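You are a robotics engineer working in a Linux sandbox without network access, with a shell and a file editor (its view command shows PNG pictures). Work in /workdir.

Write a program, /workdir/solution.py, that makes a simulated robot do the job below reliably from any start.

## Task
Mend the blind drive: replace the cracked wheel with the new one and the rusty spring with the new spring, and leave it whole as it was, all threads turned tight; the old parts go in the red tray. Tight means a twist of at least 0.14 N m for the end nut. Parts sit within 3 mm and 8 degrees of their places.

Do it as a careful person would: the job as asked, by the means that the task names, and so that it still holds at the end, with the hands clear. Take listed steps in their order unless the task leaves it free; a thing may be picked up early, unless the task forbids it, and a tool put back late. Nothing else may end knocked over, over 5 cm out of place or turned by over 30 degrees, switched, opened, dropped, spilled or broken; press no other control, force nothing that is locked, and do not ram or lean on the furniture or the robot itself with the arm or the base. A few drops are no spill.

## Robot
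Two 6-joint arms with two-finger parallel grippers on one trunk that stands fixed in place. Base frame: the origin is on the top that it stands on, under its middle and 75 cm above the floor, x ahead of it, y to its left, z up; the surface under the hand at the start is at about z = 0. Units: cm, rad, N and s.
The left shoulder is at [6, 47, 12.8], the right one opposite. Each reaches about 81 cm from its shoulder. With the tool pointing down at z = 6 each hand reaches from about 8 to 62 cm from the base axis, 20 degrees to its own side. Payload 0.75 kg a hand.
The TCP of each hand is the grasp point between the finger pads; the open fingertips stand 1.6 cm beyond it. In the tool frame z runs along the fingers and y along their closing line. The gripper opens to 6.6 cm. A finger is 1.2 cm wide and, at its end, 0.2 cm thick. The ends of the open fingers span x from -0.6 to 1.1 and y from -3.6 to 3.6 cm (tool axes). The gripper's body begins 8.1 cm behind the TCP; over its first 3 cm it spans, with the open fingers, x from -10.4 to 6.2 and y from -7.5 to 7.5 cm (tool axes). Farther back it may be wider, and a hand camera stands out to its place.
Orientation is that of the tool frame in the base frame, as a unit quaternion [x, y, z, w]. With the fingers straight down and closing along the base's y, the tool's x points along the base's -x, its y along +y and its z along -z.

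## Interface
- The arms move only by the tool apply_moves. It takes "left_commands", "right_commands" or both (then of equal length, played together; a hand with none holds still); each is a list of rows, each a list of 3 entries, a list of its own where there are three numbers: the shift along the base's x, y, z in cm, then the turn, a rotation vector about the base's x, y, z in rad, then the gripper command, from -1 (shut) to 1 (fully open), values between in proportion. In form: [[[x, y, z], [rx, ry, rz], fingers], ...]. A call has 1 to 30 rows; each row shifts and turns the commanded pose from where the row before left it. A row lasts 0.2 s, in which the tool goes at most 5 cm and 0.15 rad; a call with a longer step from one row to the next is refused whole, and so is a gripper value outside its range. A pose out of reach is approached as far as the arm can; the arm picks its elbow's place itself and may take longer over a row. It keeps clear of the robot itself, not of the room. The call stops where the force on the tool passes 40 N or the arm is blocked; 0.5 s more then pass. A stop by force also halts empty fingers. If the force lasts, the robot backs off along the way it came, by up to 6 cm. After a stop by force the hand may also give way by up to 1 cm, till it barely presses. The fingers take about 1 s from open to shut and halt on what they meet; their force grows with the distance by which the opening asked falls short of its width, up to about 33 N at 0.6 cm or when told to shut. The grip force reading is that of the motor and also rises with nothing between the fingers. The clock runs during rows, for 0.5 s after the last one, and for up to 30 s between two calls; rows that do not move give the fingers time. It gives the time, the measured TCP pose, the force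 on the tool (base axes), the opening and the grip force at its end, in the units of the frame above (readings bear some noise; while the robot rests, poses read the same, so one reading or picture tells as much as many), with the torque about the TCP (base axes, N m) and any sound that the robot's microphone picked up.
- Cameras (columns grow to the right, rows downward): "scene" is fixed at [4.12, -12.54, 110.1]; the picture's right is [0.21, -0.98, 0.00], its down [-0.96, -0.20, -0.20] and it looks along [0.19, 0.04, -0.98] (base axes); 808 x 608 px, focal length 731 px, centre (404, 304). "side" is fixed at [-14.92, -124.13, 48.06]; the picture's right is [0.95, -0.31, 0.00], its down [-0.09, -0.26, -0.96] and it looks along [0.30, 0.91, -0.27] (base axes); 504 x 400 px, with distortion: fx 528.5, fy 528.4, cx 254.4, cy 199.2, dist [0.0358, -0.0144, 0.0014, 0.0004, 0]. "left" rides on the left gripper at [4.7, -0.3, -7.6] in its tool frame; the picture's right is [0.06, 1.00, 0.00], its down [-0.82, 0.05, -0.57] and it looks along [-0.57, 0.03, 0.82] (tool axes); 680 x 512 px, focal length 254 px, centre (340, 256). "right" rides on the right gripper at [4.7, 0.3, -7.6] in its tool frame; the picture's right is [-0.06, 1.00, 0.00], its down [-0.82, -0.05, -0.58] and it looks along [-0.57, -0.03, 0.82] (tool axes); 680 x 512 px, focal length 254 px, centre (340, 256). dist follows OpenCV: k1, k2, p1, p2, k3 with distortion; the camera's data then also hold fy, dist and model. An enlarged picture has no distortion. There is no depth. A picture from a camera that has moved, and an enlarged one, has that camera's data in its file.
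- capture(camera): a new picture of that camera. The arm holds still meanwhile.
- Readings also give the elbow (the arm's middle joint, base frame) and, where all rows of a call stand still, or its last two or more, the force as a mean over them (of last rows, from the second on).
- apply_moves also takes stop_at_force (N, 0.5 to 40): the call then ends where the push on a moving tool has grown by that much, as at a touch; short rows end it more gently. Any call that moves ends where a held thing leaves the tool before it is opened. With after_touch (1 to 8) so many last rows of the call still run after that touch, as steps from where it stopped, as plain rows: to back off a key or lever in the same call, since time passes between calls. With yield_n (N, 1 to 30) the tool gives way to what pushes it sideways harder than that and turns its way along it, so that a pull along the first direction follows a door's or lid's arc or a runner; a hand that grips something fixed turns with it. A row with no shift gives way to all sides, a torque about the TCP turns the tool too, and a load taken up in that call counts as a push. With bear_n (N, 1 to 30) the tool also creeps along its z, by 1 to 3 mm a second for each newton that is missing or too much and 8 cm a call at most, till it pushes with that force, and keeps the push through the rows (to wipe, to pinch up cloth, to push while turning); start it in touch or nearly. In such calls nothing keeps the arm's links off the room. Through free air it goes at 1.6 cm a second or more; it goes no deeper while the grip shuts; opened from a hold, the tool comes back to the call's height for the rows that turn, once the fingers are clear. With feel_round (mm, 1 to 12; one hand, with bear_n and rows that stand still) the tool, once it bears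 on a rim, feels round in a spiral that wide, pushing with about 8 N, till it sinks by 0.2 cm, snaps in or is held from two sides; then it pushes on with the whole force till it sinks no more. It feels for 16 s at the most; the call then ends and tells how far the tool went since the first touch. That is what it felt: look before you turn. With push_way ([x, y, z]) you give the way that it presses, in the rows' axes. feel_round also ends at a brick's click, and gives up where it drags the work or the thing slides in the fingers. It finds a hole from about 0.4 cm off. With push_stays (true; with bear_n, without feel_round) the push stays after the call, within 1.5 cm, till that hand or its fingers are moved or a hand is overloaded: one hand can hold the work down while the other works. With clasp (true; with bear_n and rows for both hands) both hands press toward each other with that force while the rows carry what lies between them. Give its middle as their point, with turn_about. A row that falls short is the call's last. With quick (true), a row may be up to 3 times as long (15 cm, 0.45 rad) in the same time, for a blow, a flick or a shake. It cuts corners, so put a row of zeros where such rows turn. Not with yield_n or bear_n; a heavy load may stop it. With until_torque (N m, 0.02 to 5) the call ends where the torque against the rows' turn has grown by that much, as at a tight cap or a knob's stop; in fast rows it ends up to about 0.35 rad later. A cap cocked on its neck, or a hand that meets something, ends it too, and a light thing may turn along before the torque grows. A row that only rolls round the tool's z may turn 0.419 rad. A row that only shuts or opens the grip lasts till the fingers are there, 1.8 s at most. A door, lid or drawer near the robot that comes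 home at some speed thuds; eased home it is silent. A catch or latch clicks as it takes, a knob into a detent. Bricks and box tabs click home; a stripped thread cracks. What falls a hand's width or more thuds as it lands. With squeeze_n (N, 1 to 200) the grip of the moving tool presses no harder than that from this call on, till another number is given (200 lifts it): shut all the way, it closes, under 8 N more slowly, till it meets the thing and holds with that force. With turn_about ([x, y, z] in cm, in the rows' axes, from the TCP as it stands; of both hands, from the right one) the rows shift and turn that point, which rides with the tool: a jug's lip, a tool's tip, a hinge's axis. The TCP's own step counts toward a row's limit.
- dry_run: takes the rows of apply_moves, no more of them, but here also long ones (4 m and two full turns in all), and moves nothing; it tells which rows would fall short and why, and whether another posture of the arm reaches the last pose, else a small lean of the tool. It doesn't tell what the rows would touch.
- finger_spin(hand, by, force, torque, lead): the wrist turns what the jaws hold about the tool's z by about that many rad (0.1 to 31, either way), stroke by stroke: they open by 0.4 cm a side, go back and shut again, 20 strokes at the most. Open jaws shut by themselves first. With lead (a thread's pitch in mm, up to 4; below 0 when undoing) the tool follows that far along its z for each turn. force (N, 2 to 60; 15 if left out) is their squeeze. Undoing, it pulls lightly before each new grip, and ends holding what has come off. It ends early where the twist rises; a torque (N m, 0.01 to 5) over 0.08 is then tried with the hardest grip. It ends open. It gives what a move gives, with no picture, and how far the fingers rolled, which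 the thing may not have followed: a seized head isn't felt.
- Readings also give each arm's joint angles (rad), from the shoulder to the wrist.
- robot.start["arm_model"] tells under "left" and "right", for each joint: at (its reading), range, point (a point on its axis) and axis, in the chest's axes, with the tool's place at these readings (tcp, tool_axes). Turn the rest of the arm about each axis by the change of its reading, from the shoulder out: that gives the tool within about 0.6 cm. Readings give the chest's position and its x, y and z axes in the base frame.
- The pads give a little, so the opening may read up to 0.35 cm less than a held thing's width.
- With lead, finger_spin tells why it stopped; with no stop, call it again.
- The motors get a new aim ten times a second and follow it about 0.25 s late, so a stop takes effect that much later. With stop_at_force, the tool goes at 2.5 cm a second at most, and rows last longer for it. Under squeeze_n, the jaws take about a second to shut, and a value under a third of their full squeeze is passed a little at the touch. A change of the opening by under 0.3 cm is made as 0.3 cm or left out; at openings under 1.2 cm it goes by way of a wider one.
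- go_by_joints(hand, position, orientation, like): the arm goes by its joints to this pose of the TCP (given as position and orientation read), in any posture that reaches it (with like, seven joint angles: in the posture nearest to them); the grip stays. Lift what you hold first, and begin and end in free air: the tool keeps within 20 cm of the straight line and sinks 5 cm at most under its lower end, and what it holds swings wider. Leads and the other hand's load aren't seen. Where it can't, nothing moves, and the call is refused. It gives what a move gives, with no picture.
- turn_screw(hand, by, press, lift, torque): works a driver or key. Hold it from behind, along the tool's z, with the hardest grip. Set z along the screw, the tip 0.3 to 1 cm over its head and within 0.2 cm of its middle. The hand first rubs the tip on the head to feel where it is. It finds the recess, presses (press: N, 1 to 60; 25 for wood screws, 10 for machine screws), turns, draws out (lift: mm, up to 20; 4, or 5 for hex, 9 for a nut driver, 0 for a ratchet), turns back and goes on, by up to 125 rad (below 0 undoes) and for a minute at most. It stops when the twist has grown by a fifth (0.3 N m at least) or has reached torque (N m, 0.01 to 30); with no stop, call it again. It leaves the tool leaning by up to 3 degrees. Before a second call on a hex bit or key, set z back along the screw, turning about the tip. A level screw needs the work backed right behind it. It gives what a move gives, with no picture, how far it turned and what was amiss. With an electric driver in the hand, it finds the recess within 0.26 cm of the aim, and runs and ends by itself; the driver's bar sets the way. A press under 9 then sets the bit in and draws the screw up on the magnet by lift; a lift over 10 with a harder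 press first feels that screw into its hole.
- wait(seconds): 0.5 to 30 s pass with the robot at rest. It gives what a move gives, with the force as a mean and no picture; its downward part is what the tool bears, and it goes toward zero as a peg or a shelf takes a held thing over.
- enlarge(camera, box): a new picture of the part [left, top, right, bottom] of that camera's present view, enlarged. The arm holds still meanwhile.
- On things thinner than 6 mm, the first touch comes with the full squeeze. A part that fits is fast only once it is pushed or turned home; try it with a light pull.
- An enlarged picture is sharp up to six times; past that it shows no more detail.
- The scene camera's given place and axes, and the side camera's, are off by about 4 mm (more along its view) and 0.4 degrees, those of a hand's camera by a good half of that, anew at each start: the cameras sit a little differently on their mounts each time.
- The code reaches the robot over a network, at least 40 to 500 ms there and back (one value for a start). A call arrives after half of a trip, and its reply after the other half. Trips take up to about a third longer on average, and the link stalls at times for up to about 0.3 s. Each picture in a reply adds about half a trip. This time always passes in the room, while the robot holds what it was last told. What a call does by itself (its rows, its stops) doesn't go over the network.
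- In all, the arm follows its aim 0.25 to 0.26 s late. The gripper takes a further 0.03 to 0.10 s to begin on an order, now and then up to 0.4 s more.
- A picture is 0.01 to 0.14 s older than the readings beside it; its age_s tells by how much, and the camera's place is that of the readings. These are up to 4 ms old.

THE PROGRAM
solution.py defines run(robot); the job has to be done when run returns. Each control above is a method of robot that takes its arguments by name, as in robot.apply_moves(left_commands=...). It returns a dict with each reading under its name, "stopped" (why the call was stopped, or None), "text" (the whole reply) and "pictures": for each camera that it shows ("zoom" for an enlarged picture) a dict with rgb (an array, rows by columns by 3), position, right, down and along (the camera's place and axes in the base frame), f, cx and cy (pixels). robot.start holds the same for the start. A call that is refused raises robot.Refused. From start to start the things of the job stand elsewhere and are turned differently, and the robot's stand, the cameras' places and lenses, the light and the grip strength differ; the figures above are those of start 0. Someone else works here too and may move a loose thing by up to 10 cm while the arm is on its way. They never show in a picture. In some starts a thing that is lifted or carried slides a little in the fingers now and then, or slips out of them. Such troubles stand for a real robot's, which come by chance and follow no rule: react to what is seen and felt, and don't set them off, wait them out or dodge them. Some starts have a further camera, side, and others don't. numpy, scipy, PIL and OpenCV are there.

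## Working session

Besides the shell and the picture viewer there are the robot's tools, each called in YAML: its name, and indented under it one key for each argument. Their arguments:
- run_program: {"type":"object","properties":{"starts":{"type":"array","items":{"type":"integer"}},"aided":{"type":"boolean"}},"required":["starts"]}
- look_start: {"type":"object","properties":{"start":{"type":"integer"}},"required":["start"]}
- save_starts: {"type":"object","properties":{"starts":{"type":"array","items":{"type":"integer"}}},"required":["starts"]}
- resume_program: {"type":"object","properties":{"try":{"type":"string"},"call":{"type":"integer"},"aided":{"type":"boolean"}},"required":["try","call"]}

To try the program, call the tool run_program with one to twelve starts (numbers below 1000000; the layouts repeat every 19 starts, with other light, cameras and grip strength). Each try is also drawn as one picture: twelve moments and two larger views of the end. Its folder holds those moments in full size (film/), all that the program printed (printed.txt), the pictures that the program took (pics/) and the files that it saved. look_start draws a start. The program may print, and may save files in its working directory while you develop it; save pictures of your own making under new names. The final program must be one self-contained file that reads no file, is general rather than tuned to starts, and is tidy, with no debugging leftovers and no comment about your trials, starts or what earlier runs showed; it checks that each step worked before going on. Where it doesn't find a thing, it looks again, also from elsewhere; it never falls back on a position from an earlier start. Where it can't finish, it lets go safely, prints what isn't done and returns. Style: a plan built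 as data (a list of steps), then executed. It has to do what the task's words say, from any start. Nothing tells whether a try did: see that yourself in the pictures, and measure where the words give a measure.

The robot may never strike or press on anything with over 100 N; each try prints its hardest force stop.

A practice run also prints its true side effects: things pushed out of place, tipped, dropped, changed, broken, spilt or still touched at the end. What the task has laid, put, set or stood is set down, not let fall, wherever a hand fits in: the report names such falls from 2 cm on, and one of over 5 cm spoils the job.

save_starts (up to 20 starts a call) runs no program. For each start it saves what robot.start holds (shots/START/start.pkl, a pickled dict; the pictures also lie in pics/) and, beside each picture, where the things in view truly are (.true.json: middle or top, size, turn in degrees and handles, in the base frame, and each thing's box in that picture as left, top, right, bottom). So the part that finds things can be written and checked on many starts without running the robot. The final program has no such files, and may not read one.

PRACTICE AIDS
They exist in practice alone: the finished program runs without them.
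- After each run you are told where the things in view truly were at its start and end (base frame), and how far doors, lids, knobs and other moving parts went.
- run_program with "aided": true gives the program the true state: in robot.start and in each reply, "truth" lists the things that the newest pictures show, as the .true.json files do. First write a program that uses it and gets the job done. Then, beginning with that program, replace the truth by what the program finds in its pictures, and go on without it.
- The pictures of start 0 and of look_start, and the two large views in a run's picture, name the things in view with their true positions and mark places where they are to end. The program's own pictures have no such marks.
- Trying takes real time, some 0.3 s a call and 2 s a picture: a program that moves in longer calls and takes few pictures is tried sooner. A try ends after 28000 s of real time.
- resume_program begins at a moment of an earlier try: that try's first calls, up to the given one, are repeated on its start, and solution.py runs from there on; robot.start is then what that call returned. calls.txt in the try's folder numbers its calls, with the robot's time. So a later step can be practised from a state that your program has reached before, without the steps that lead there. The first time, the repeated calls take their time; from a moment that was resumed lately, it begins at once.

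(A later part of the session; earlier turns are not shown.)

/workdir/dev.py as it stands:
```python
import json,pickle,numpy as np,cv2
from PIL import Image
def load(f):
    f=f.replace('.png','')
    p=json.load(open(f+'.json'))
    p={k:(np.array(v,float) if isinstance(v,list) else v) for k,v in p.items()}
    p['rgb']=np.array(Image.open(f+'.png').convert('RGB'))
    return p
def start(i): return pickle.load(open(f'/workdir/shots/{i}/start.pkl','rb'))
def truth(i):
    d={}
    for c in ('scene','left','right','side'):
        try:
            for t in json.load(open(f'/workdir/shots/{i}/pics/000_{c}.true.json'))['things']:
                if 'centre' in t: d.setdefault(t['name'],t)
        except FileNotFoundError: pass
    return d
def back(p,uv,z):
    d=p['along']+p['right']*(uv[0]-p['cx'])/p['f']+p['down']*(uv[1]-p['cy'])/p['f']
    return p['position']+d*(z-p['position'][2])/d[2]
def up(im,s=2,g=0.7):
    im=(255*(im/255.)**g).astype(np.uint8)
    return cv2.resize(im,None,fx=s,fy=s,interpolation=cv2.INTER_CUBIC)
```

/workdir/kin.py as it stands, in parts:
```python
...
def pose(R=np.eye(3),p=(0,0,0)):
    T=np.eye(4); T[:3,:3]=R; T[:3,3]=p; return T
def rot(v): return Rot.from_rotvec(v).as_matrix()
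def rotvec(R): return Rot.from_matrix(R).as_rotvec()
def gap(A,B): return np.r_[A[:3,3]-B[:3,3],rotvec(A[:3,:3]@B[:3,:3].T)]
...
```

```bash
cd /workdir; cat > vis.py <<'E'
import numpy as np, cv2
from kin import pose, rot, rotvec, gap
inv=np.linalg.inv
def unit(v): return v/np.linalg.norm(v,axis=-1,keepdims=True)
def apply(T,P): return np.asarray(P,float)@T[:3,:3].T+T[:3,3]
class Picture:
    def __init__(s,d):
        s.rgb=d['rgb']; s.f=float(d['f']); s.c=np.array([d['cx'],d['cy']])-0.5
        U,_,V=np.linalg.svd(np.array([d['right'],d['down'],d['along']]).T)
        s.told=pose(U@V,d['position']); s.h,s.w=s.rgb.shape[:2]
        s.tone=cv2.GaussianBlur(np.sqrt(s.rgb.astype(np.float32)+4)*16,(0,0),0.7)
    def project(s,P): return s.c+s.f*P[...,:2]/np.maximum(P[...,2:],0.1)
    def inside(s,uv,m=2): return (uv[...,0]>m)&(uv[...,1]>m)&(uv[...,0]<s.w-1-m)&(uv[...,1]<s.h-1-m)
    def sample(s,im,uv):
        uv=uv.astype(np.float32); sh=uv.shape[:-1]; uv=uv.reshape(sh[0],-1,2)
        return cv2.remap(im,uv[...,0],uv[...,1],cv2.INTER_LINEAR,borderMode=cv2.BORDER_REPLICATE).reshape(sh+im.shape[2:])
    def normals(s,P,D):
        t=unit(s.project(P+1e-3*D)-s.project(P)+1e-12)
        return np.stack([-t[...,1],t[...,0]],-1)
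    def edges(s,uv,n,reach):
        k=np.arange(-reach-2,reach+3.0); t=np.stack([n[:,1],-n[:,0]],-1)
        g=uv[:,None,None]+k[None,:,None,None]*n[:,None,None]+np.arange(-2,3.0)[None,None,:,None]*t[:,None,None]
        prof=s.sample(s.tone,g).mean(2)
        d=(prof[:,2:]-prof[:,:-2])/2
        m=np.sqrt((d**2).mean(-1)+3*((d-d.mean(-1,keepdims=True))**2).mean(-1))
        a,b,c=m[:,:-2],m[:,1:-1],m[:,2:]
        peak=(b>a)&(b>=c)
        off=k[2:-2]+0.5*(a-c)/np.minimum(a-2*b+c,-1e-6)
        return np.where(peak,off,0),np.where(peak,b,0),d[:,1:-1].mean(-1)
def hides_box(lo,hi):
    lo,hi=np.array(lo)+0.03,np.array(hi)-0.03
    def f(eye,P):
        d=P-eye+1e-9; a,b=(lo-eye)/d,(hi-eye)/d
        return np.maximum(np.minimum(a,b).max(1),0)<np.minimum(np.maximum(a,b).min(1),1)
    return f
def span(eye,P,r):
    d=P-eye+1e-9; a=(d[:,:2]**2).sum(1); b=d[:,:2]@eye[:2]; q=b*b-a*(eye[:2]@eye[:2]-r*r)
    w=np.sqrt(np.maximum(q,0)); return (-b-w)/a,(-b+w)/a
def hides_tube(r,z0,z1,bore=0):
    def f(eye,P):
        dz=P[:,2]-eye[2]+1e-9; a,b=(z0+0.02-eye[2])/dz,(z1-0.02-eye[2])/dz
        t0,t1=span(eye,P,r-0.02); t0=np.maximum(np.maximum(t0,np.minimum(a,b)),0); t1=np.minimum(np.minimum(t1,np.maximum(a,b)),1)
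        hit=t0<t1
        if bore:
            u0,u1=span(eye,P,bore+0.02); hit&=~((u0<=t0)&(u1>=t1))
        return hit
    return f
def line(a,b,step=0.25,trim=0.15):
    a,b=np.array(a,float),np.array(b,float); L=np.linalg.norm(b-a); n=max(int(L/step),2)
    t=np.linspace(trim/L,1-trim/L,n)[:,None]
    return np.hstack([a+t*(b-a),np.tile((b-a)/L,(n,1))])
def arc(r,z,c=(0,0),a0=0,a1=2*np.pi,n=48):
    a=a0+(np.arange(n)+0.5)/n*(a1-a0)
    return np.stack([c[0]+r*np.cos(a),c[1]+r*np.sin(a),z+0*a,-np.sin(a),np.cos(a),0*a],1)
def flanks(eye,r,z0,z1):
    d=np.hypot(*eye[:2])
    if d<1.15*r: return np.zeros((0,6))
    a=np.arctan2(eye[1],eye[0])+np.arccos(r/d)*np.array([-1,1])
    return np.vstack([line((r*np.cos(t),r*np.sin(t),z0),(r*np.cos(t),r*np.sin(t),z1),0.15,0.1) for t in a])
def moved(T,x):
    return T@pose(rot(x[3:]),x[:3])
def match(off,strength,shift,sigma):
    s=np.sqrt(np.minimum(strength,25))*(strength>1.2)*np.exp(-0.5*((off-shift[:,None])/sigma)**2)
    k=s.argmax(1); i=np.arange(len(k))
    return off[i,k],np.where(s[i,k]>1e-3,strength[i,k],0)
def fit(pic,outline,T,reaches,spread=(2,2,2,.1,.1,.1),masked=None):
    T0=T; W=np.diag(1/np.array(spread,float)**2)
    for reach in reaches:
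        E,ids=outline(inv(T)[:3,3])
        P=apply(T,E[:,:3]); uv=pic.project(P)
        ok=pic.inside(uv,3)
        if masked is not None: ok&=~masked(P,uv)
        E,P,uv,ids=E[ok],P[ok],uv[ok],ids[ok]
        if len(E)<10: return T,None
        n=pic.normals(P,E[:,3:]@T[:3,:3].T)
        off,st,_=pic.edges(uv,n,int(reach)+1)
        g=np.hstack([n,-(n*P[:,:2]).sum(1,keepdims=True)/P[:,2:]])*pic.f/P[:,2:]@T[:3,:3]
        J=np.hstack([g,np.cross(E[:,:3],g)])
        D=inv(T0)@T; x0=np.r_[D[:3,:3].T@D[:3,3],rotvec(D[:3,:3])]
        x=np.zeros(6)
        for sigma in reach*np.array([.7,.6,.5,.4,.35,.3]):
            o,s=match(off,st,J@x,max(sigma,0.8)); r=o-J@x
            w=s/(s+3)/(1+(r/(0.6*max(sigma,0.8)))**2)/max(sigma,1)**2/2
            H=J.T@(J*w[:,None])+W
            x=np.linalg.solve(H,J.T@(w*o)-W@x0)
        T=moved(T,x)
    r=o-J@x; good=(s>1.5)&(abs(r)<1.0)
    return T,dict(E=E,ids=ids,uv=uv+n*o[:,None],n=n,r=r,s=s,good=good,support=good.mean(),count=good.sum(),sd=np.sqrt(np.diag(inv(H))),rms=np.sqrt((r[good]**2).mean()) if good.any() else 9)
def draw(pic,T,res,sc=2,g=0.7):
    im=cv2.resize((255*(pic.rgb/255.)**g).astype(np.uint8),None,fx=sc,fy=sc,interpolation=cv2.INTER_CUBIC)
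    if res is None: return im
    uv=pic.project(apply(T,res['E'][:,:3]))
    for u,ok in zip(uv,res['good']):
        cv2.circle(im,tuple(np.round(((u+.5)*sc-.5)*8).astype(int)),9,(0,255,0) if ok else (255,0,0),-1,cv2.LINE_AA,3)
    return im
def field(pic,blur):
    gx=cv2.Sobel(pic.tone,cv2.CV_32F,1,0)/8; gy=cv2.Sobel(pic.tone,cv2.CV_32F,0,1)/8
    def dot(a,b): return (a*b).mean(-1)+3*((a-a.mean(-1,keepdims=True))*(b-b.mean(-1,keepdims=True))).mean(-1)
    xx,yy,xy=dot(gx,gx),dot(gy,gy),dot(gx,gy)
    F=np.dstack([xx-yy,2*xy])/(xx+yy+9)[...,None]
    return cv2.GaussianBlur(F,(0,0),blur)
E
cat > blk.py <<'E'
from vis import *
# heights above the mat
PAR=dict(bx=6.97,by=4.97,bz=2.17,fx=6.97,fy=4.97,fz=0.03,px=3.6,pf=3.6,pz=2.5,cr=1.4,y0=4.2,y1=4.4,flz=4.5,tx=5.8,ty=0.8,tz=2.5,sr=0.28,sz=10.3,gr=2.85,gi=2.55,gz=4.0,bolt=5.2)
def block_edges(p):
    g={}
    for sx in (-1,1):
        g['top x%d'%sx]=line((sx*p['bx'],-4.8,p['bz']),(sx*p['bx'],4.8,p['bz']),0.4)
        g['top y%d'%sx]=line((-6.8,sx*p['by'],p['bz']),(6.8,sx*p['by'],p['bz']),0.4)
        g['foot x%d'%sx]=line((sx*p['fx'],-4.8,p['fz']),(sx*p['fx'],4.8,p['fz']),0.4)
        g['foot y%d'%sx]=line((-6.8,sx*p['fy'],p['fz']),(6.8,sx*p['fy'],p['fz']),0.4)
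        g['plate a%d'%sx]=line((sx*p['px'],-2.2,p['pz']),(sx*p['px'],-0.9,p['pz']),0.15)
        g['plate b%d'%sx]=line((sx*p['px'],0.9,p['pz']),(sx*p['px'],4.1,p['pz']),0.2)
        a0=-np.pi/2 if sx>0 else -np.pi
        g['corner%d'%sx]=arc(p['cr'],p['pz'],(sx*(p['px']-p['cr']),p['cr']-p['pf']),a0,a0+np.pi/2,10)
        g['tab end%d'%sx]=line((sx*p['tx'],-.8,p['tz']),(sx*p['tx'],.8,p['tz']),0.12)
        for sy in (-1,1): g['tab%d%d'%(sx,sy)]=line((sx*3.7,sy*p['ty'],p['tz']),(sx*5.8,sy*p['ty'],p['tz']),0.15)
        g['flange end%d'%sx]=line((sx*p['px'],p['y0'],2.6),(sx*p['px'],p['y0'],4.5),0.2)
    g['front']=line((-2.2,-p['pf'],p['pz']),(2.2,-p['pf'],p['pz']),0.2)
    g['flange0']=line((-3.6,p['y0'],p['flz']),(3.6,p['y0'],p['flz']))
    g['flange1']=line((-3.6,p['y1'],p['flz']),(3.6,p['y1'],p['flz']))
    g['stud']=arc(p['sr'],p['sz'],n=20)
    g['guard']=arc(p['gr'],p['gz']); g['guard in']=arc(p['gi'],p['gz'])
    return g
def block_outline(p,stack=((1.8,4,7.7),(1.45,7.7,10.1))):
    g=block_edges(p); names=list(g); E=np.vstack(list(g.values())); ids=np.concatenate([[k]*len(v) for k,v in enumerate(g.values())])
    solids=[hides_box((-6.95,-4.95,0),(6.95,4.95,2.15)),hides_box((-3.6,4.2,2.2),(3.6,4.4,4.5)),hides_tube(2.8,2.5,3.95,2.6)]+[hides_tube(*s) for s in stack]
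    def outline(eye):
        ok=~np.any([f(eye,E[:,:3]) for f in solids],0)
        i=np.nonzero(ok)[0]
        return E[i],i
    return outline,E,ids,names
def coarse(pic,outline,T,reach_px,yaws,scales=(1,)):
    k=max(1,pic.f/200); F=cv2.resize(field(pic,1.2*k),None,fx=1/k,fy=1/k,interpolation=cv2.INTER_AREA)
    m=int(reach_px/k); best=[]
    for a in yaws:
      for sc in scales:
        T1=T@pose(rot([0,0,a])); T1[:3,3]*=sc
        E,_=outline(inv(T1)[:3,3]); P=apply(T1,E[:,:3]); uv=(pic.project(P)+.5)/k-.5; n=pic.normals(P,E[:,3:]@T1[:3,:3].T)
        lo=np.floor(uv.min(0)).astype(int); ij=np.round(uv-lo).astype(int)
        if ij.max()>1500: continue
        K=np.zeros((ij[:,1].max()+1,ij[:,0].max()+1,2),np.float32)
        np.add.at(K,(ij[:,1],ij[:,0]),np.stack([n[:,0]**2-n[:,1]**2,2*n[:,0]*n[:,1]],1))
        W=cv2.warpAffine(F,np.float32([[1,0,m-lo[0]],[0,1,m-lo[1]]]),(K.shape[1]+2*m,K.shape[0]+2*m))
        S=cv2.matchTemplate(W,K,cv2.TM_CCORR)/len(E)
        j,i=np.unravel_index(S.argmax(),S.shape); d=(np.array([i,j])-m)*k
        c=P.mean(0); c2=c+np.r_[d*c[2]/pic.f,0]
        best.append((S.max(),pose(p=c2-c)@T1))
    return sorted(best,key=lambda b:-b[0])
E
cat > tmp/t1.py <<'E'
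import sys; sys.path.insert(0,'/workdir')
from dev import *; from blk import *
import time
B=pose(rot([0,0,np.radians(-89)]),[37.3,15.5,0.6])
out,E,ids,names=block_outline(PAR)
ims=[]
for f in ['002_start0/pics/005_zoom','002_start0/pics/008_zoom','002_start0/pics/010_zoom','003_start0/pics/004_zoom','003_start0/pics/003_left','003_start0/pics/063_left','003_start0/pics/065_left','003_start0/pics/067_left','003_start0/pics/069_left']:
    pic=Picture(load('runs/'+f)); T=inv(pic.told)@B; t=time.time()
    px=pic.f/np.linalg.norm(T[:3,3])
    c=coarse(pic,out,T,3*px,np.radians([-6,-3,0,3,6]),(0.96,1,1.04))
    T1,res=fit(pic,out,c[0][1],[0.4*px,0.25*px,0.15*px,3,2])
    C=B@inv(T1)
    print(f,round(c[0][0],2),np.round(gap(C,pic.told)*[1,1,1,57.3,57.3,57.3],2),round(res['support'],2),round(res['rms'],2),np.round(res['sd']*[1,1,1,57.3,57.3,57.3],3),round(time.time()-t,2))
    im=draw(pic,T1,res,1 if 'zoom' in f else 3)
    if 'zoom' not in f: im=im[0:680,600:1408]
    o=np.zeros((680,808,3),np.uint8); o[:im.shape[0],:im.shape[1]]=im; ims.append(o)
Image.fromarray(np.vstack([np.hstack(ims[k:k+3]) for k in (0,3)])).save('tmp/a.png')
E
python3 tmp/t1.py
```

```text
002_start0/pics/005_zoom 0.08 [ 0.16 -0.58 -0.44 -0.04 -0.35 -0.06] 0.8 0.48 [0.017 0.02  0.061 0.099 0.089 0.052] 0.2
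002_start0/pics/008_zoom 0.1 [-1.88 -0.67  2.63 -0.81  0.29 -0.51] 0.74 0.51 [0.322 0.135 0.108 0.165 0.146 0.2  ] 0.08
002_start0/pics/010_zoom 0.25 [-1.37  1.42 -0.45  1.03 -0.73  0.36] 0.39 0.57 [0.025 0.007 0.033 0.132 0.223 0.073] 0.13
003_start0/pics/004_zoom 0.35 [-0.43 -0.08  0.03  4.7  -1.95 -0.73] 0.67 0.44 [0.008 0.008 0.019 0.164 0.154 0.061] 0.13
003_start0/pics/003_left 0.54 [-0.03 -0.17  0.13  4.93 -0.89 -0.74] 0.95 0.43 [0.015 0.013 0.039 0.229 0.22  0.133] 0.12
003_start0/pics/063_left 0.52 [ 0.37 -0.51 -0.17  5.14 -0.58 -0.69] 0.89 0.32 [0.014 0.015 0.035 0.225 0.18  0.152] 0.14
003_start0/pics/065_left 0.51 [ 0.78 -0.58 -0.28  5.33 -0.63 -0.83] 0.92 0.39 [0.014 0.016 0.035 0.252 0.191 0.161] 0.13
003_start0/pics/067_left 0.47 [ 0.97 -0.35 -0.09  5.46 -0.8  -0.74] 0.95 0.4 [0.015 0.018 0.037 0.256 0.211 0.15 ] 0.14
003_start0/pics/069_left 0.47 [ 1.01 -0.37 -0.11  5.5  -0.7  -0.71] 0.95 0.39 [0.015 0.019 0.037 0.262 0.213 0.148] 0.13
```

View /workdir/tmp/a.png

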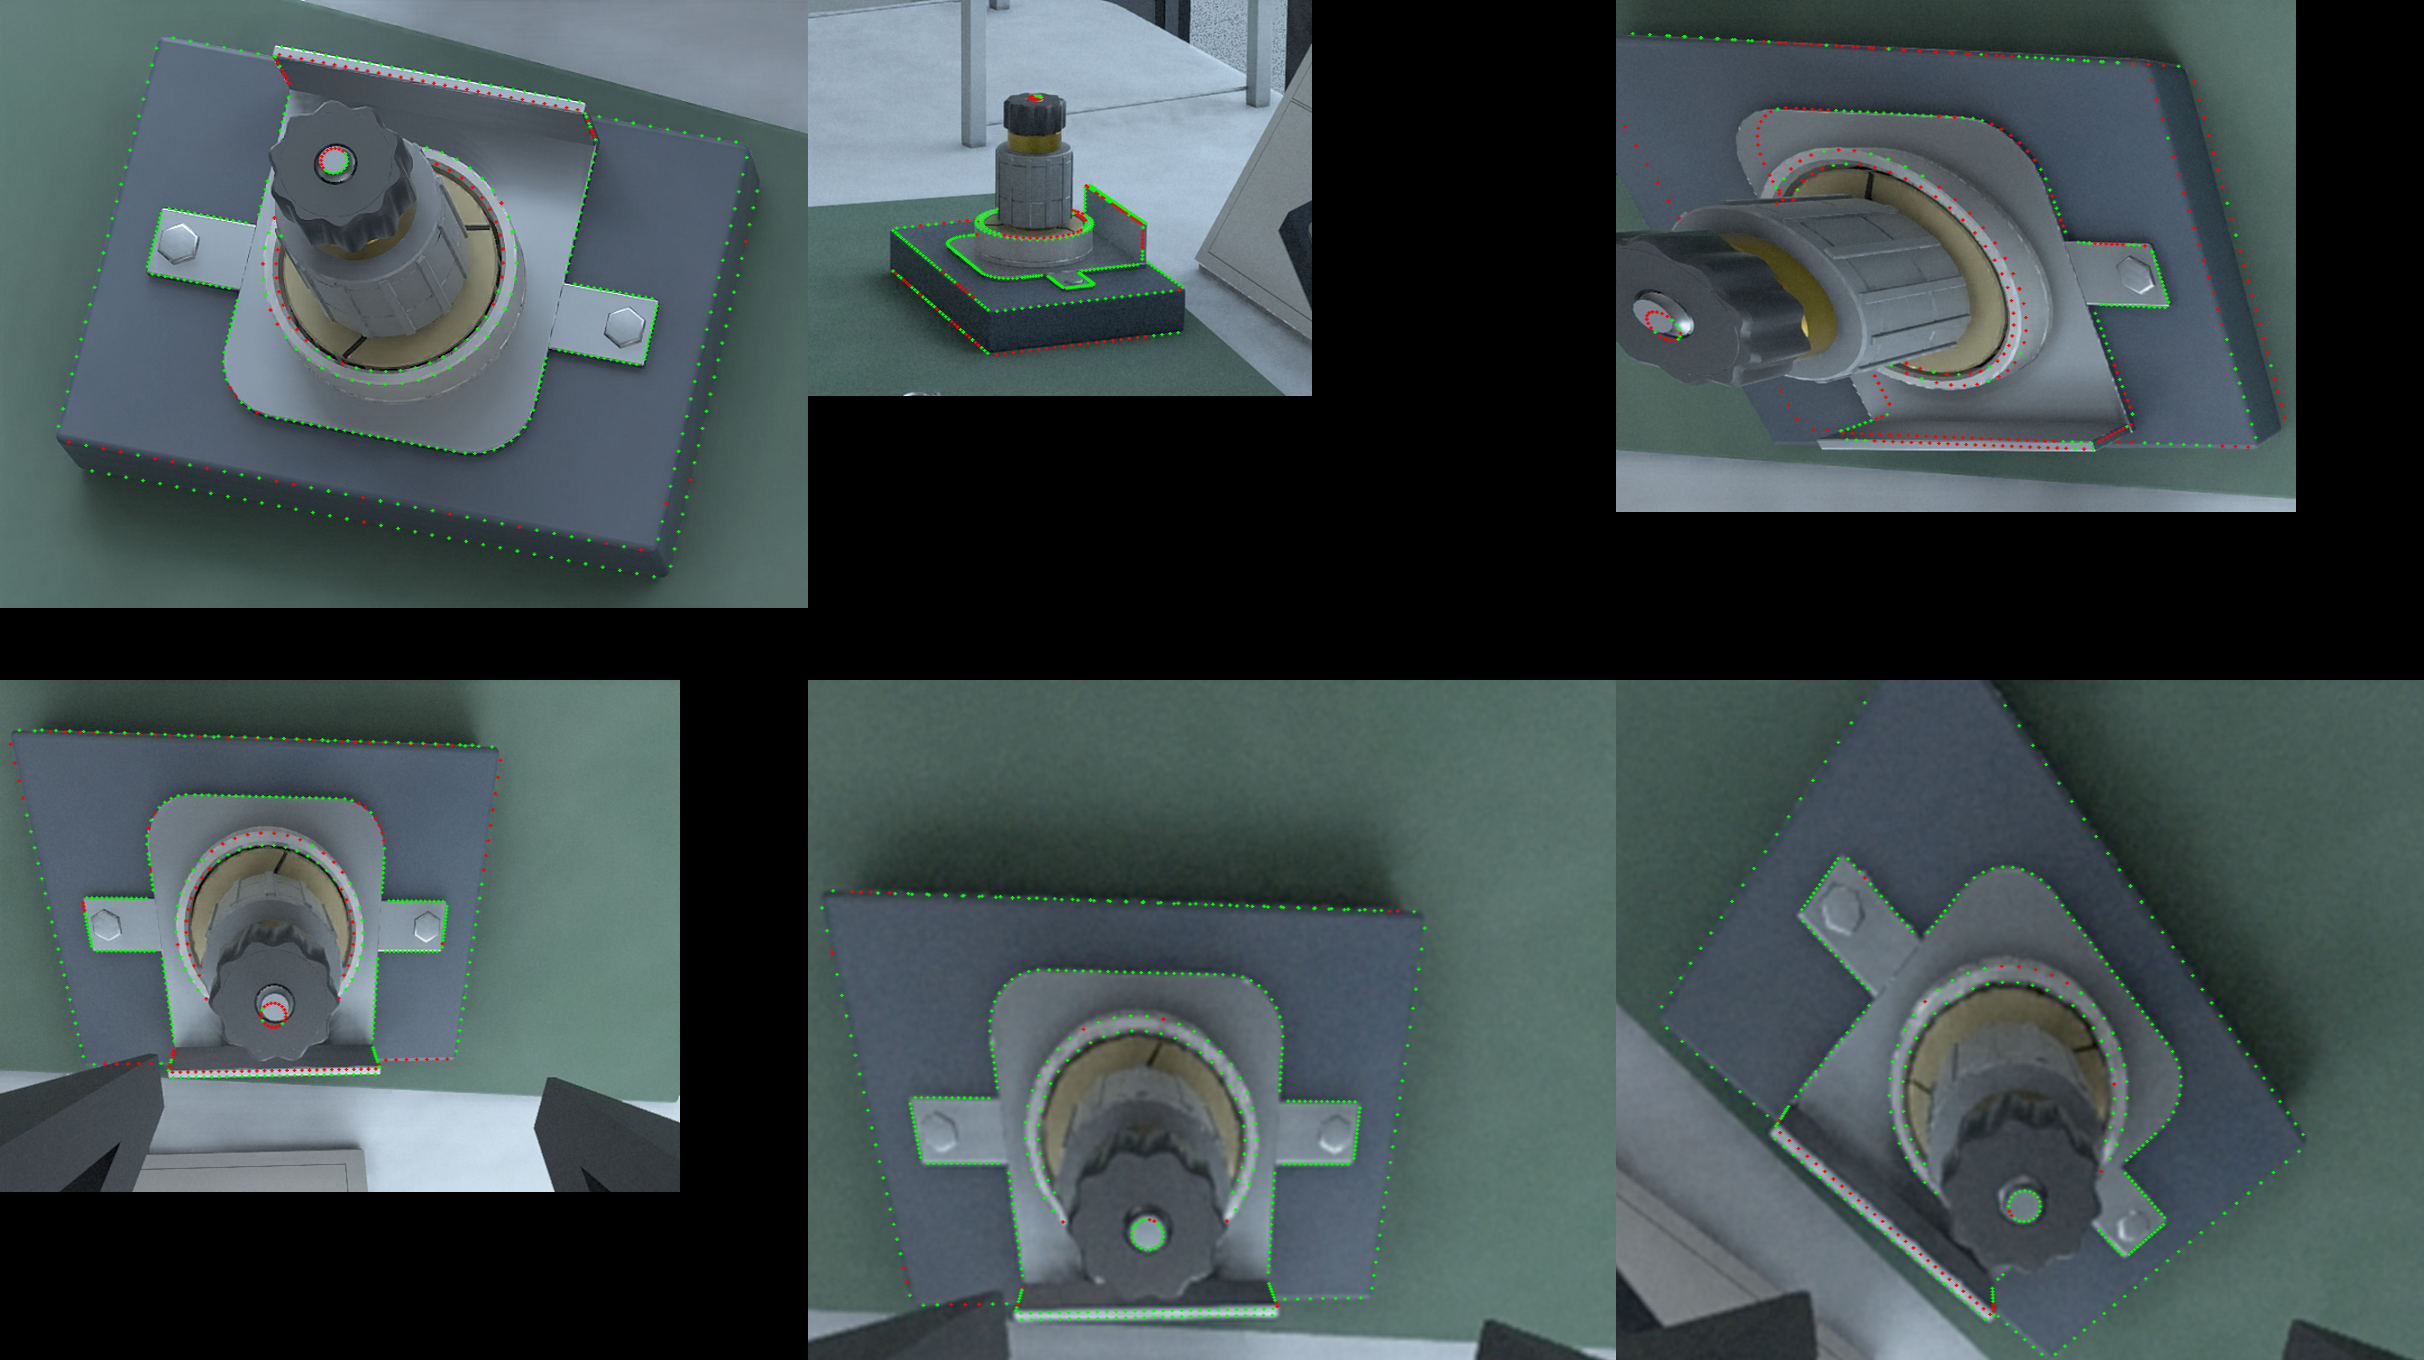

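```bash
cd /workdir; python3 -c "
from dev import *
s=start(0); p=s['pictures']['right']
Image.fromarray(up(p['rgb'][170:500,20:680],3,0.45)).save('tmp/a.png')
"
```

```text
(no output)
```

View /workdir/tmp/a.png

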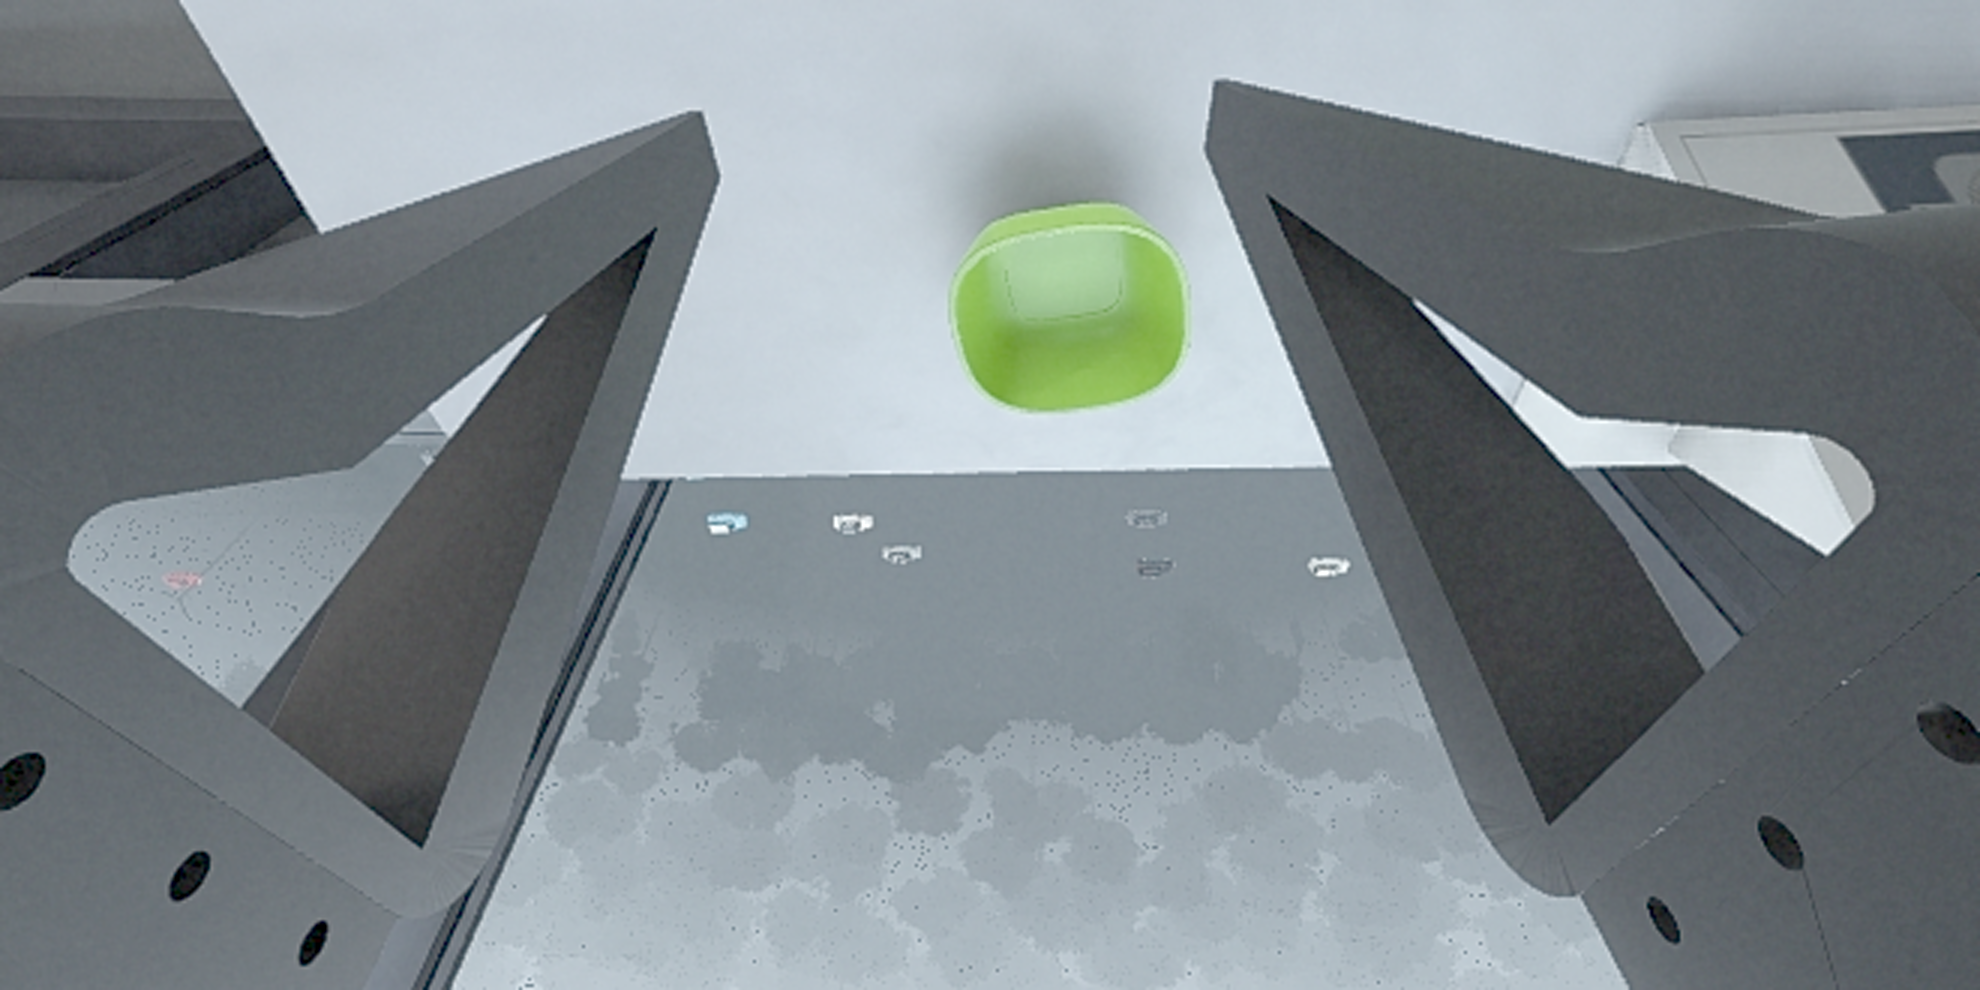

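```bash
cd /workdir; cat > tmp/t2.py <<'E'
import sys; sys.path.insert(0,'/workdir')
from dev import *; from blk import *
from scipy.spatial.transform import Rotation as Rot
from scipy.optimize import least_squares
def mount(s,h):
    pic=Picture(s['pictures'][h]); Tt=pose(Rot.from_quat(s[h+'_orientation']).as_matrix(),s[h+'_position'])
    return pic,inv(pic.told)@Tt   # camera <- tool
s=start(0); pic,M=mount(s,'right')
pts={'tipnear':((700,112),(1217,80)),'tipfar':((719,177),(1206,150)),'far':((545,700),(1440,720)),'apex':((656,228),(1268,195)),'cutfar':((424,846),(1549,824)),'cutnear':((352,466),(1580,414)),'back':((320,233),(1640,173)),'cutback':((80,572),(1800,580)),'tipout':((690,112),(1228,80))}
X={}
for k,(a,b) in pts.items():
    o=[]
    for (u,v),y in ((a,-3.3),(b,3.3)):
        uv=np.array([(u+.5)/3-.5+20,(v+.5)/3-.5+170]); d=np.r_[(uv-pic.c)/pic.f,1]; C=inv(M); d=C[:3,:3]@d
        o.append(C[:3,3]+d*(y-C[1,3])/d[1])
    print(k,np.round(o,2).tolist())
E
python3 tmp/t2.py
```

```text
tipnear [[0.84, -3.3, 1.54], [0.78, 3.3, 1.79]]
tipfar [[-0.13, -3.3, 1.57], [-0.24, 3.3, 1.83]]
far [[-1.26, -3.3, -4.63], [-1.24, 3.3, -4.94]]
apex [[0.42, -3.3, -0.54], [0.37, 3.3, -0.4]]
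cutfar [[-0.64, -3.3, -5.76], [-0.6, 3.3, -5.77]]
cutnear [[1.55, -3.3, -4.69], [1.58, 3.3, -4.69]]
back [[2.68, -3.3, -4.06], [2.82, 3.3, -4.35]]
cutback [[2.23, -3.3, -5.76], [1.85, 3.3, -5.79]]
tipout [[0.98, -3.3, 1.22], [0.95, 3.3, 1.38]]
```

```bash
cd /workdir; cat > tmp/t3.py <<'E'
import sys; sys.path.insert(0,'/workdir')
from dev import *; from blk import *
from scipy.spatial.transform import Rotation as Rot
from scipy.optimize import least_squares
def mount(s,h):
    pic=Picture(s['pictures'][h]); Tt=pose(Rot.from_quat(s[h+'_orientation']).as_matrix(),s[h+'_position'])
    return pic,inv(pic.told)@Tt   # camera <- tool
V0=dict(tipnear=[0.8,3.3,1.65],tipfar=[-0.2,3.3,1.65],far=[-1.25,3.3,-4.8],apex=[.4,3.3,-.45],cutfar=[-.62,3.3,-5.76],cutnear=[1.57,3.3,-4.69],tipout=[.96,3.3,1.3],back=[2.75,3.3,-4.2])
names=list(V0); V=np.array(list(V0.values()),float)
L=[('tipnear','tipfar',.08),('tipfar','far',.25),('apex','cutfar',.25),('apex','cutnear',.25),('tipout','back',.25)]
ns=[max(2,int(np.linalg.norm(np.subtract(V0[a],V0[b]))/st)) for a,b,st in L]
def edges(V):
    E=[]
    for sg in (-1,1):
        for (a,b,_),n in zip(L,ns):
            A,B=V[names.index(a)]*[1,sg,1],V[names.index(b)]*[1,sg,1]; l=np.linalg.norm(B-A); t=np.linspace(.15/l,1-.15/l,n)[:,None]
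            E.append(np.hstack([A+t*(B-A),np.tile((B-A)/l,(n,1))]))
    return np.vstack(E)
data=[mount(start(i),h) for i in range(19) for h in ('left','right')]
Ts=[M for _,M in data]
for it in range(4):
    E=edges(V); out=lambda eye:(E,np.arange(len(E)))
    R=[]
    for k,(pic,M) in enumerate(data):
        best=None
        c=coarse(pic,out,M,25,[0],(.95,1,1.05))
        for _,T in c:
            T,res=fit(pic,out,T,[8,5,3,2],spread=(.5,.5,.5,.01,.01,.01))
            if best is None or res['count']>best[1]['count']: best=(T,res)
        Ts[k],res=best; R.append(res)
    print(np.round([r['support'] for r in R],2))
    D=np.array([gap(inv(T),inv(M)) for T,(_,M) in zip(Ts,data)])
    def resid(x):
        Vx=x[:V.size].reshape(V.shape); E=edges(Vx); o=[]
        for k,((pic,M),res) in enumerate(zip(data,R)):
            d=x[V.size+6*k:V.size+6*k+6]; C=inv(M); C=pose(rot(d[3:])@C[:3,:3],C[:3,3]+d[:3])
            g=res['good']; uv=pic.project(apply(inv(C),E[res['ids'][g],:3]))
            o.append(((uv-res['uv'][g])*res['n'][g]).sum(1)/0.6); o.append(d/[.2,.2,.2,.0035,.0035,.0035])
        o.append((Vx-np.array(list(V0.values()))).ravel()/np.array([[1,.002 if n in('tipnear','tipfar') else .01,1] for n in names]).ravel())
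        return np.concatenate(o)
    x=least_squares(resid,np.r_[V.ravel(),D.ravel()],max_nfev=5).x
    V=x[:V.size].reshape(V.shape); D=x[V.size:].reshape(-1,6)
    print(np.round(V,3).tolist()); print('mean L',D[::2].mean(0).round(3),'R',D[1::2].mean(0).round(3),'sd',D.std(0).round(3))
print(np.round(D*[1,1,1,57,57,57],2))
ims=[draw(data[k][0],Ts[k],R[k],2,.5)[360:900,100:1300] for k in (0,1,6,7,20,21)]
Image.fromarray(np.vstack([np.hstack(ims[k:k+2]) for k in (0,2,4)])).save('tmp/a.png')
E
time python3 tmp/t3.py
```

```text
[0.84 0.98 0.94 0.97 0.91 0.98 0.95 0.96 0.9  0.91 0.85 0.84 0.89 0.94
 0.89 0.89 0.93 0.92 0.91 0.89 0.96 0.99 0.79 0.91 0.94 0.93 0.89 0.97
 0.98 0.99 0.85 0.98 0.96 0.94 0.95 0.9  0.94 0.88]
[[1.288, 3.301, 1.627], [-0.11, 3.297, 1.624], [-1.031, 3.264, -4.121], [0.468, 3.303, -0.532], [-0.672, 3.33, -6.191], [1.656, 3.275, -4.827], [0.662, 3.322, 2.361], [2.334, 3.358, -2.892]]
mean L [ 0.005  0.01   0.083  0.005  0.    -0.002] R [-0.004 -0.078 -0.084 -0.004 -0.     0.003] sd [0.146 0.121 0.253 0.006 0.004 0.003]
[0.9  0.95 0.94 0.94 0.93 0.93 0.94 0.94 0.93 0.94 0.87 0.9  0.94 0.94
 0.89 0.95 0.94 0.95 0.94 0.9  0.93 0.95 0.86 0.93 0.93 0.93 0.91 0.94
 0.93 0.94 0.87 0.94 0.94 0.95 0.93 0.94 0.94 0.93]
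[[0.682, 3.3, 1.6], [-0.11, 3.297, 1.624], [-0.824, 3.267, -2.932], [0.47, 3.301, -0.544], [-0.376, 3.346, -4.56], [1.025, 3.277, -2.528], [0.75, 3.31, 2.083], [1.714, 3.355, -0.965]]
mean L [ 0.009  0.011  0.076  0.005 -0.    -0.001] R [-0.006 -0.075 -0.097 -0.004  0.     0.003] sd [0.152 0.116 0.249 0.006 0.004 0.003]
[0.98 0.99 0.99 0.99 0.99 0.99 0.99 0.97 0.99 0.99 0.99 0.99 0.99 0.99
 0.94 0.99 0.98 0.98 0.98 0.97 0.97 0.99 0.95 0.98 0.98 0.98 0.97 0.99
 0.98 0.98 1.   0.98 0.98 0.96 0.99 0.98 0.99 0.99]
[[0.622, 3.3, 1.611], [-0.113, 3.297, 1.607], [-0.838, 3.277, -2.932], [0.446, 3.324, -0.496], [0.21, 3.343, -1.532], [0.943, 3.294, -2.314], [0.859, 3.299, 1.716], [1.152, 3.331, 0.838]]
mean L [ 0.011  0.002  0.07   0.005 -0.    -0.002] R [-0.007 -0.069 -0.109 -0.003  0.     0.003] sd [0.163 0.116 0.249 0.005 0.002 0.003]
[0.99 1.   1.   1.   1.   1.   1.   0.97 1.   1.   1.   1.   1.   1.
 0.98 1.   0.99 0.99 1.   0.96 0.99 1.   0.96 1.   0.99 0.99 0.99 1.
 1.   1.   1.   0.99 0.99 0.98 1.   0.99 1.   1.  ]
[[0.832, 3.3, 1.615], [-0.116, 3.297, 1.61], [-1.219, 3.297, -4.979], [0.438, 3.327, -0.47], [0.82, 3.329, 1.41], [1.329, 3.305, -3.81], [1.009, 3.301, 1.245], [1.356, 3.313, 0.261]]
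mean L [ 0.011 -0.005  0.076  0.004 -0.    -0.002] R [-0.008 -0.058 -0.104 -0.002  0.     0.004] sd [0.165 0.112 0.252 0.004 0.003 0.004]
[[ 0.42 -0.2  -0.39  0.38  0.22  0.03]
 [ 0.07  0.01 -0.16 -0.31  0.12  0.19]
 [-0.06  0.1   0.09 -0.05 -0.04 -0.16]
 [ 0.15  0.03 -0.3  -0.04  0.23 -0.05]
 [ 0.07 -0.32 -0.07  0.66 -0.07  0.11]
 [-0.01 -0.06 -0.01  0.02 -0.14  0.46]
 [-0.06  0.1   0.02  0.25  0.14 -0.08]
 [ 0.07 -0.06 -0.14  0.02  0.12  0.  ]
 [ 0.   -0.15 -0.39  0.37  0.02  0.02]
 [-0.18 -0.01  0.16 -0.16 -0.18  0.22]
 [-0.4   0.12  0.73  0.17 -0.12  0.03]
 [-0.28 -0.11  0.28 -0.03 -0.3   0.05]
 [ 0.1   0.04 -0.    0.08 -0.04  0.02]
 [ 0.31 -0.23 -0.6  -0.08  0.13  0.32]
 [-0.   -0.17  0.5   0.49  0.06 -0.21]
 [-0.18 -0.13  0.21  0.21 -0.04  0.15]
 [ 0.28  0.05 -0.25  0.14  0.05 -0.49]
 [-0.07 -0.09 -0.14  0.02 -0.16  0.15]
 [-0.04  0.13  0.17  0.22 -0.09 -0.01]
 [-0.07 -0.04 -0.24 -0.26  0.12  0.25]
 [ 0.1   0.1   0.05  0.04  0.03 -0.16]
 [ 0.04 -0.08 -0.13 -0.07  0.1   0.28]
 [-0.27 -0.04  0.14  0.2  -0.15 -0.15]
 [ 0.04 -0.14 -0.41  0.14 -0.01  0.08]
 [-0.04 -0.07  0.2   0.17 -0.21 -0.05]
 [-0.04 -0.16 -0.13 -0.01  0.05  0.46]
 [ 0.16  0.    0.05  0.29  0.07  0.15]
 [ 0.01 -0.02  0.07 -0.15 -0.09  0.34]
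 [ 0.12  0.2   0.03  0.06  0.24 -0.38]
 [ 0.2  -0.04 -0.03 -0.21  0.13  0.28]
 [-0.29  0.07  0.21  0.23 -0.4  -0.35]
 [ 0.11 -0.   -0.17 -0.31  0.11  0.  ]
 [ 0.03 -0.06  0.32  0.21 -0.01  0.09]
 [-0.08 -0.11 -0.03 -0.33 -0.01  0.43]
 [ 0.1  -0.05 -0.1   0.14  0.03 -0.02]
 [-0.04  0.18 -0.12 -0.53  0.22 -0.08]
 [-0.02  0.07  0.12  0.11 -0.   -0.19]
 [-0.18 -0.03 -0.09 -0.24 -0.16  0.36]]
real	0m28.564s
user	0m31.327s
sys	0m0.877s
```

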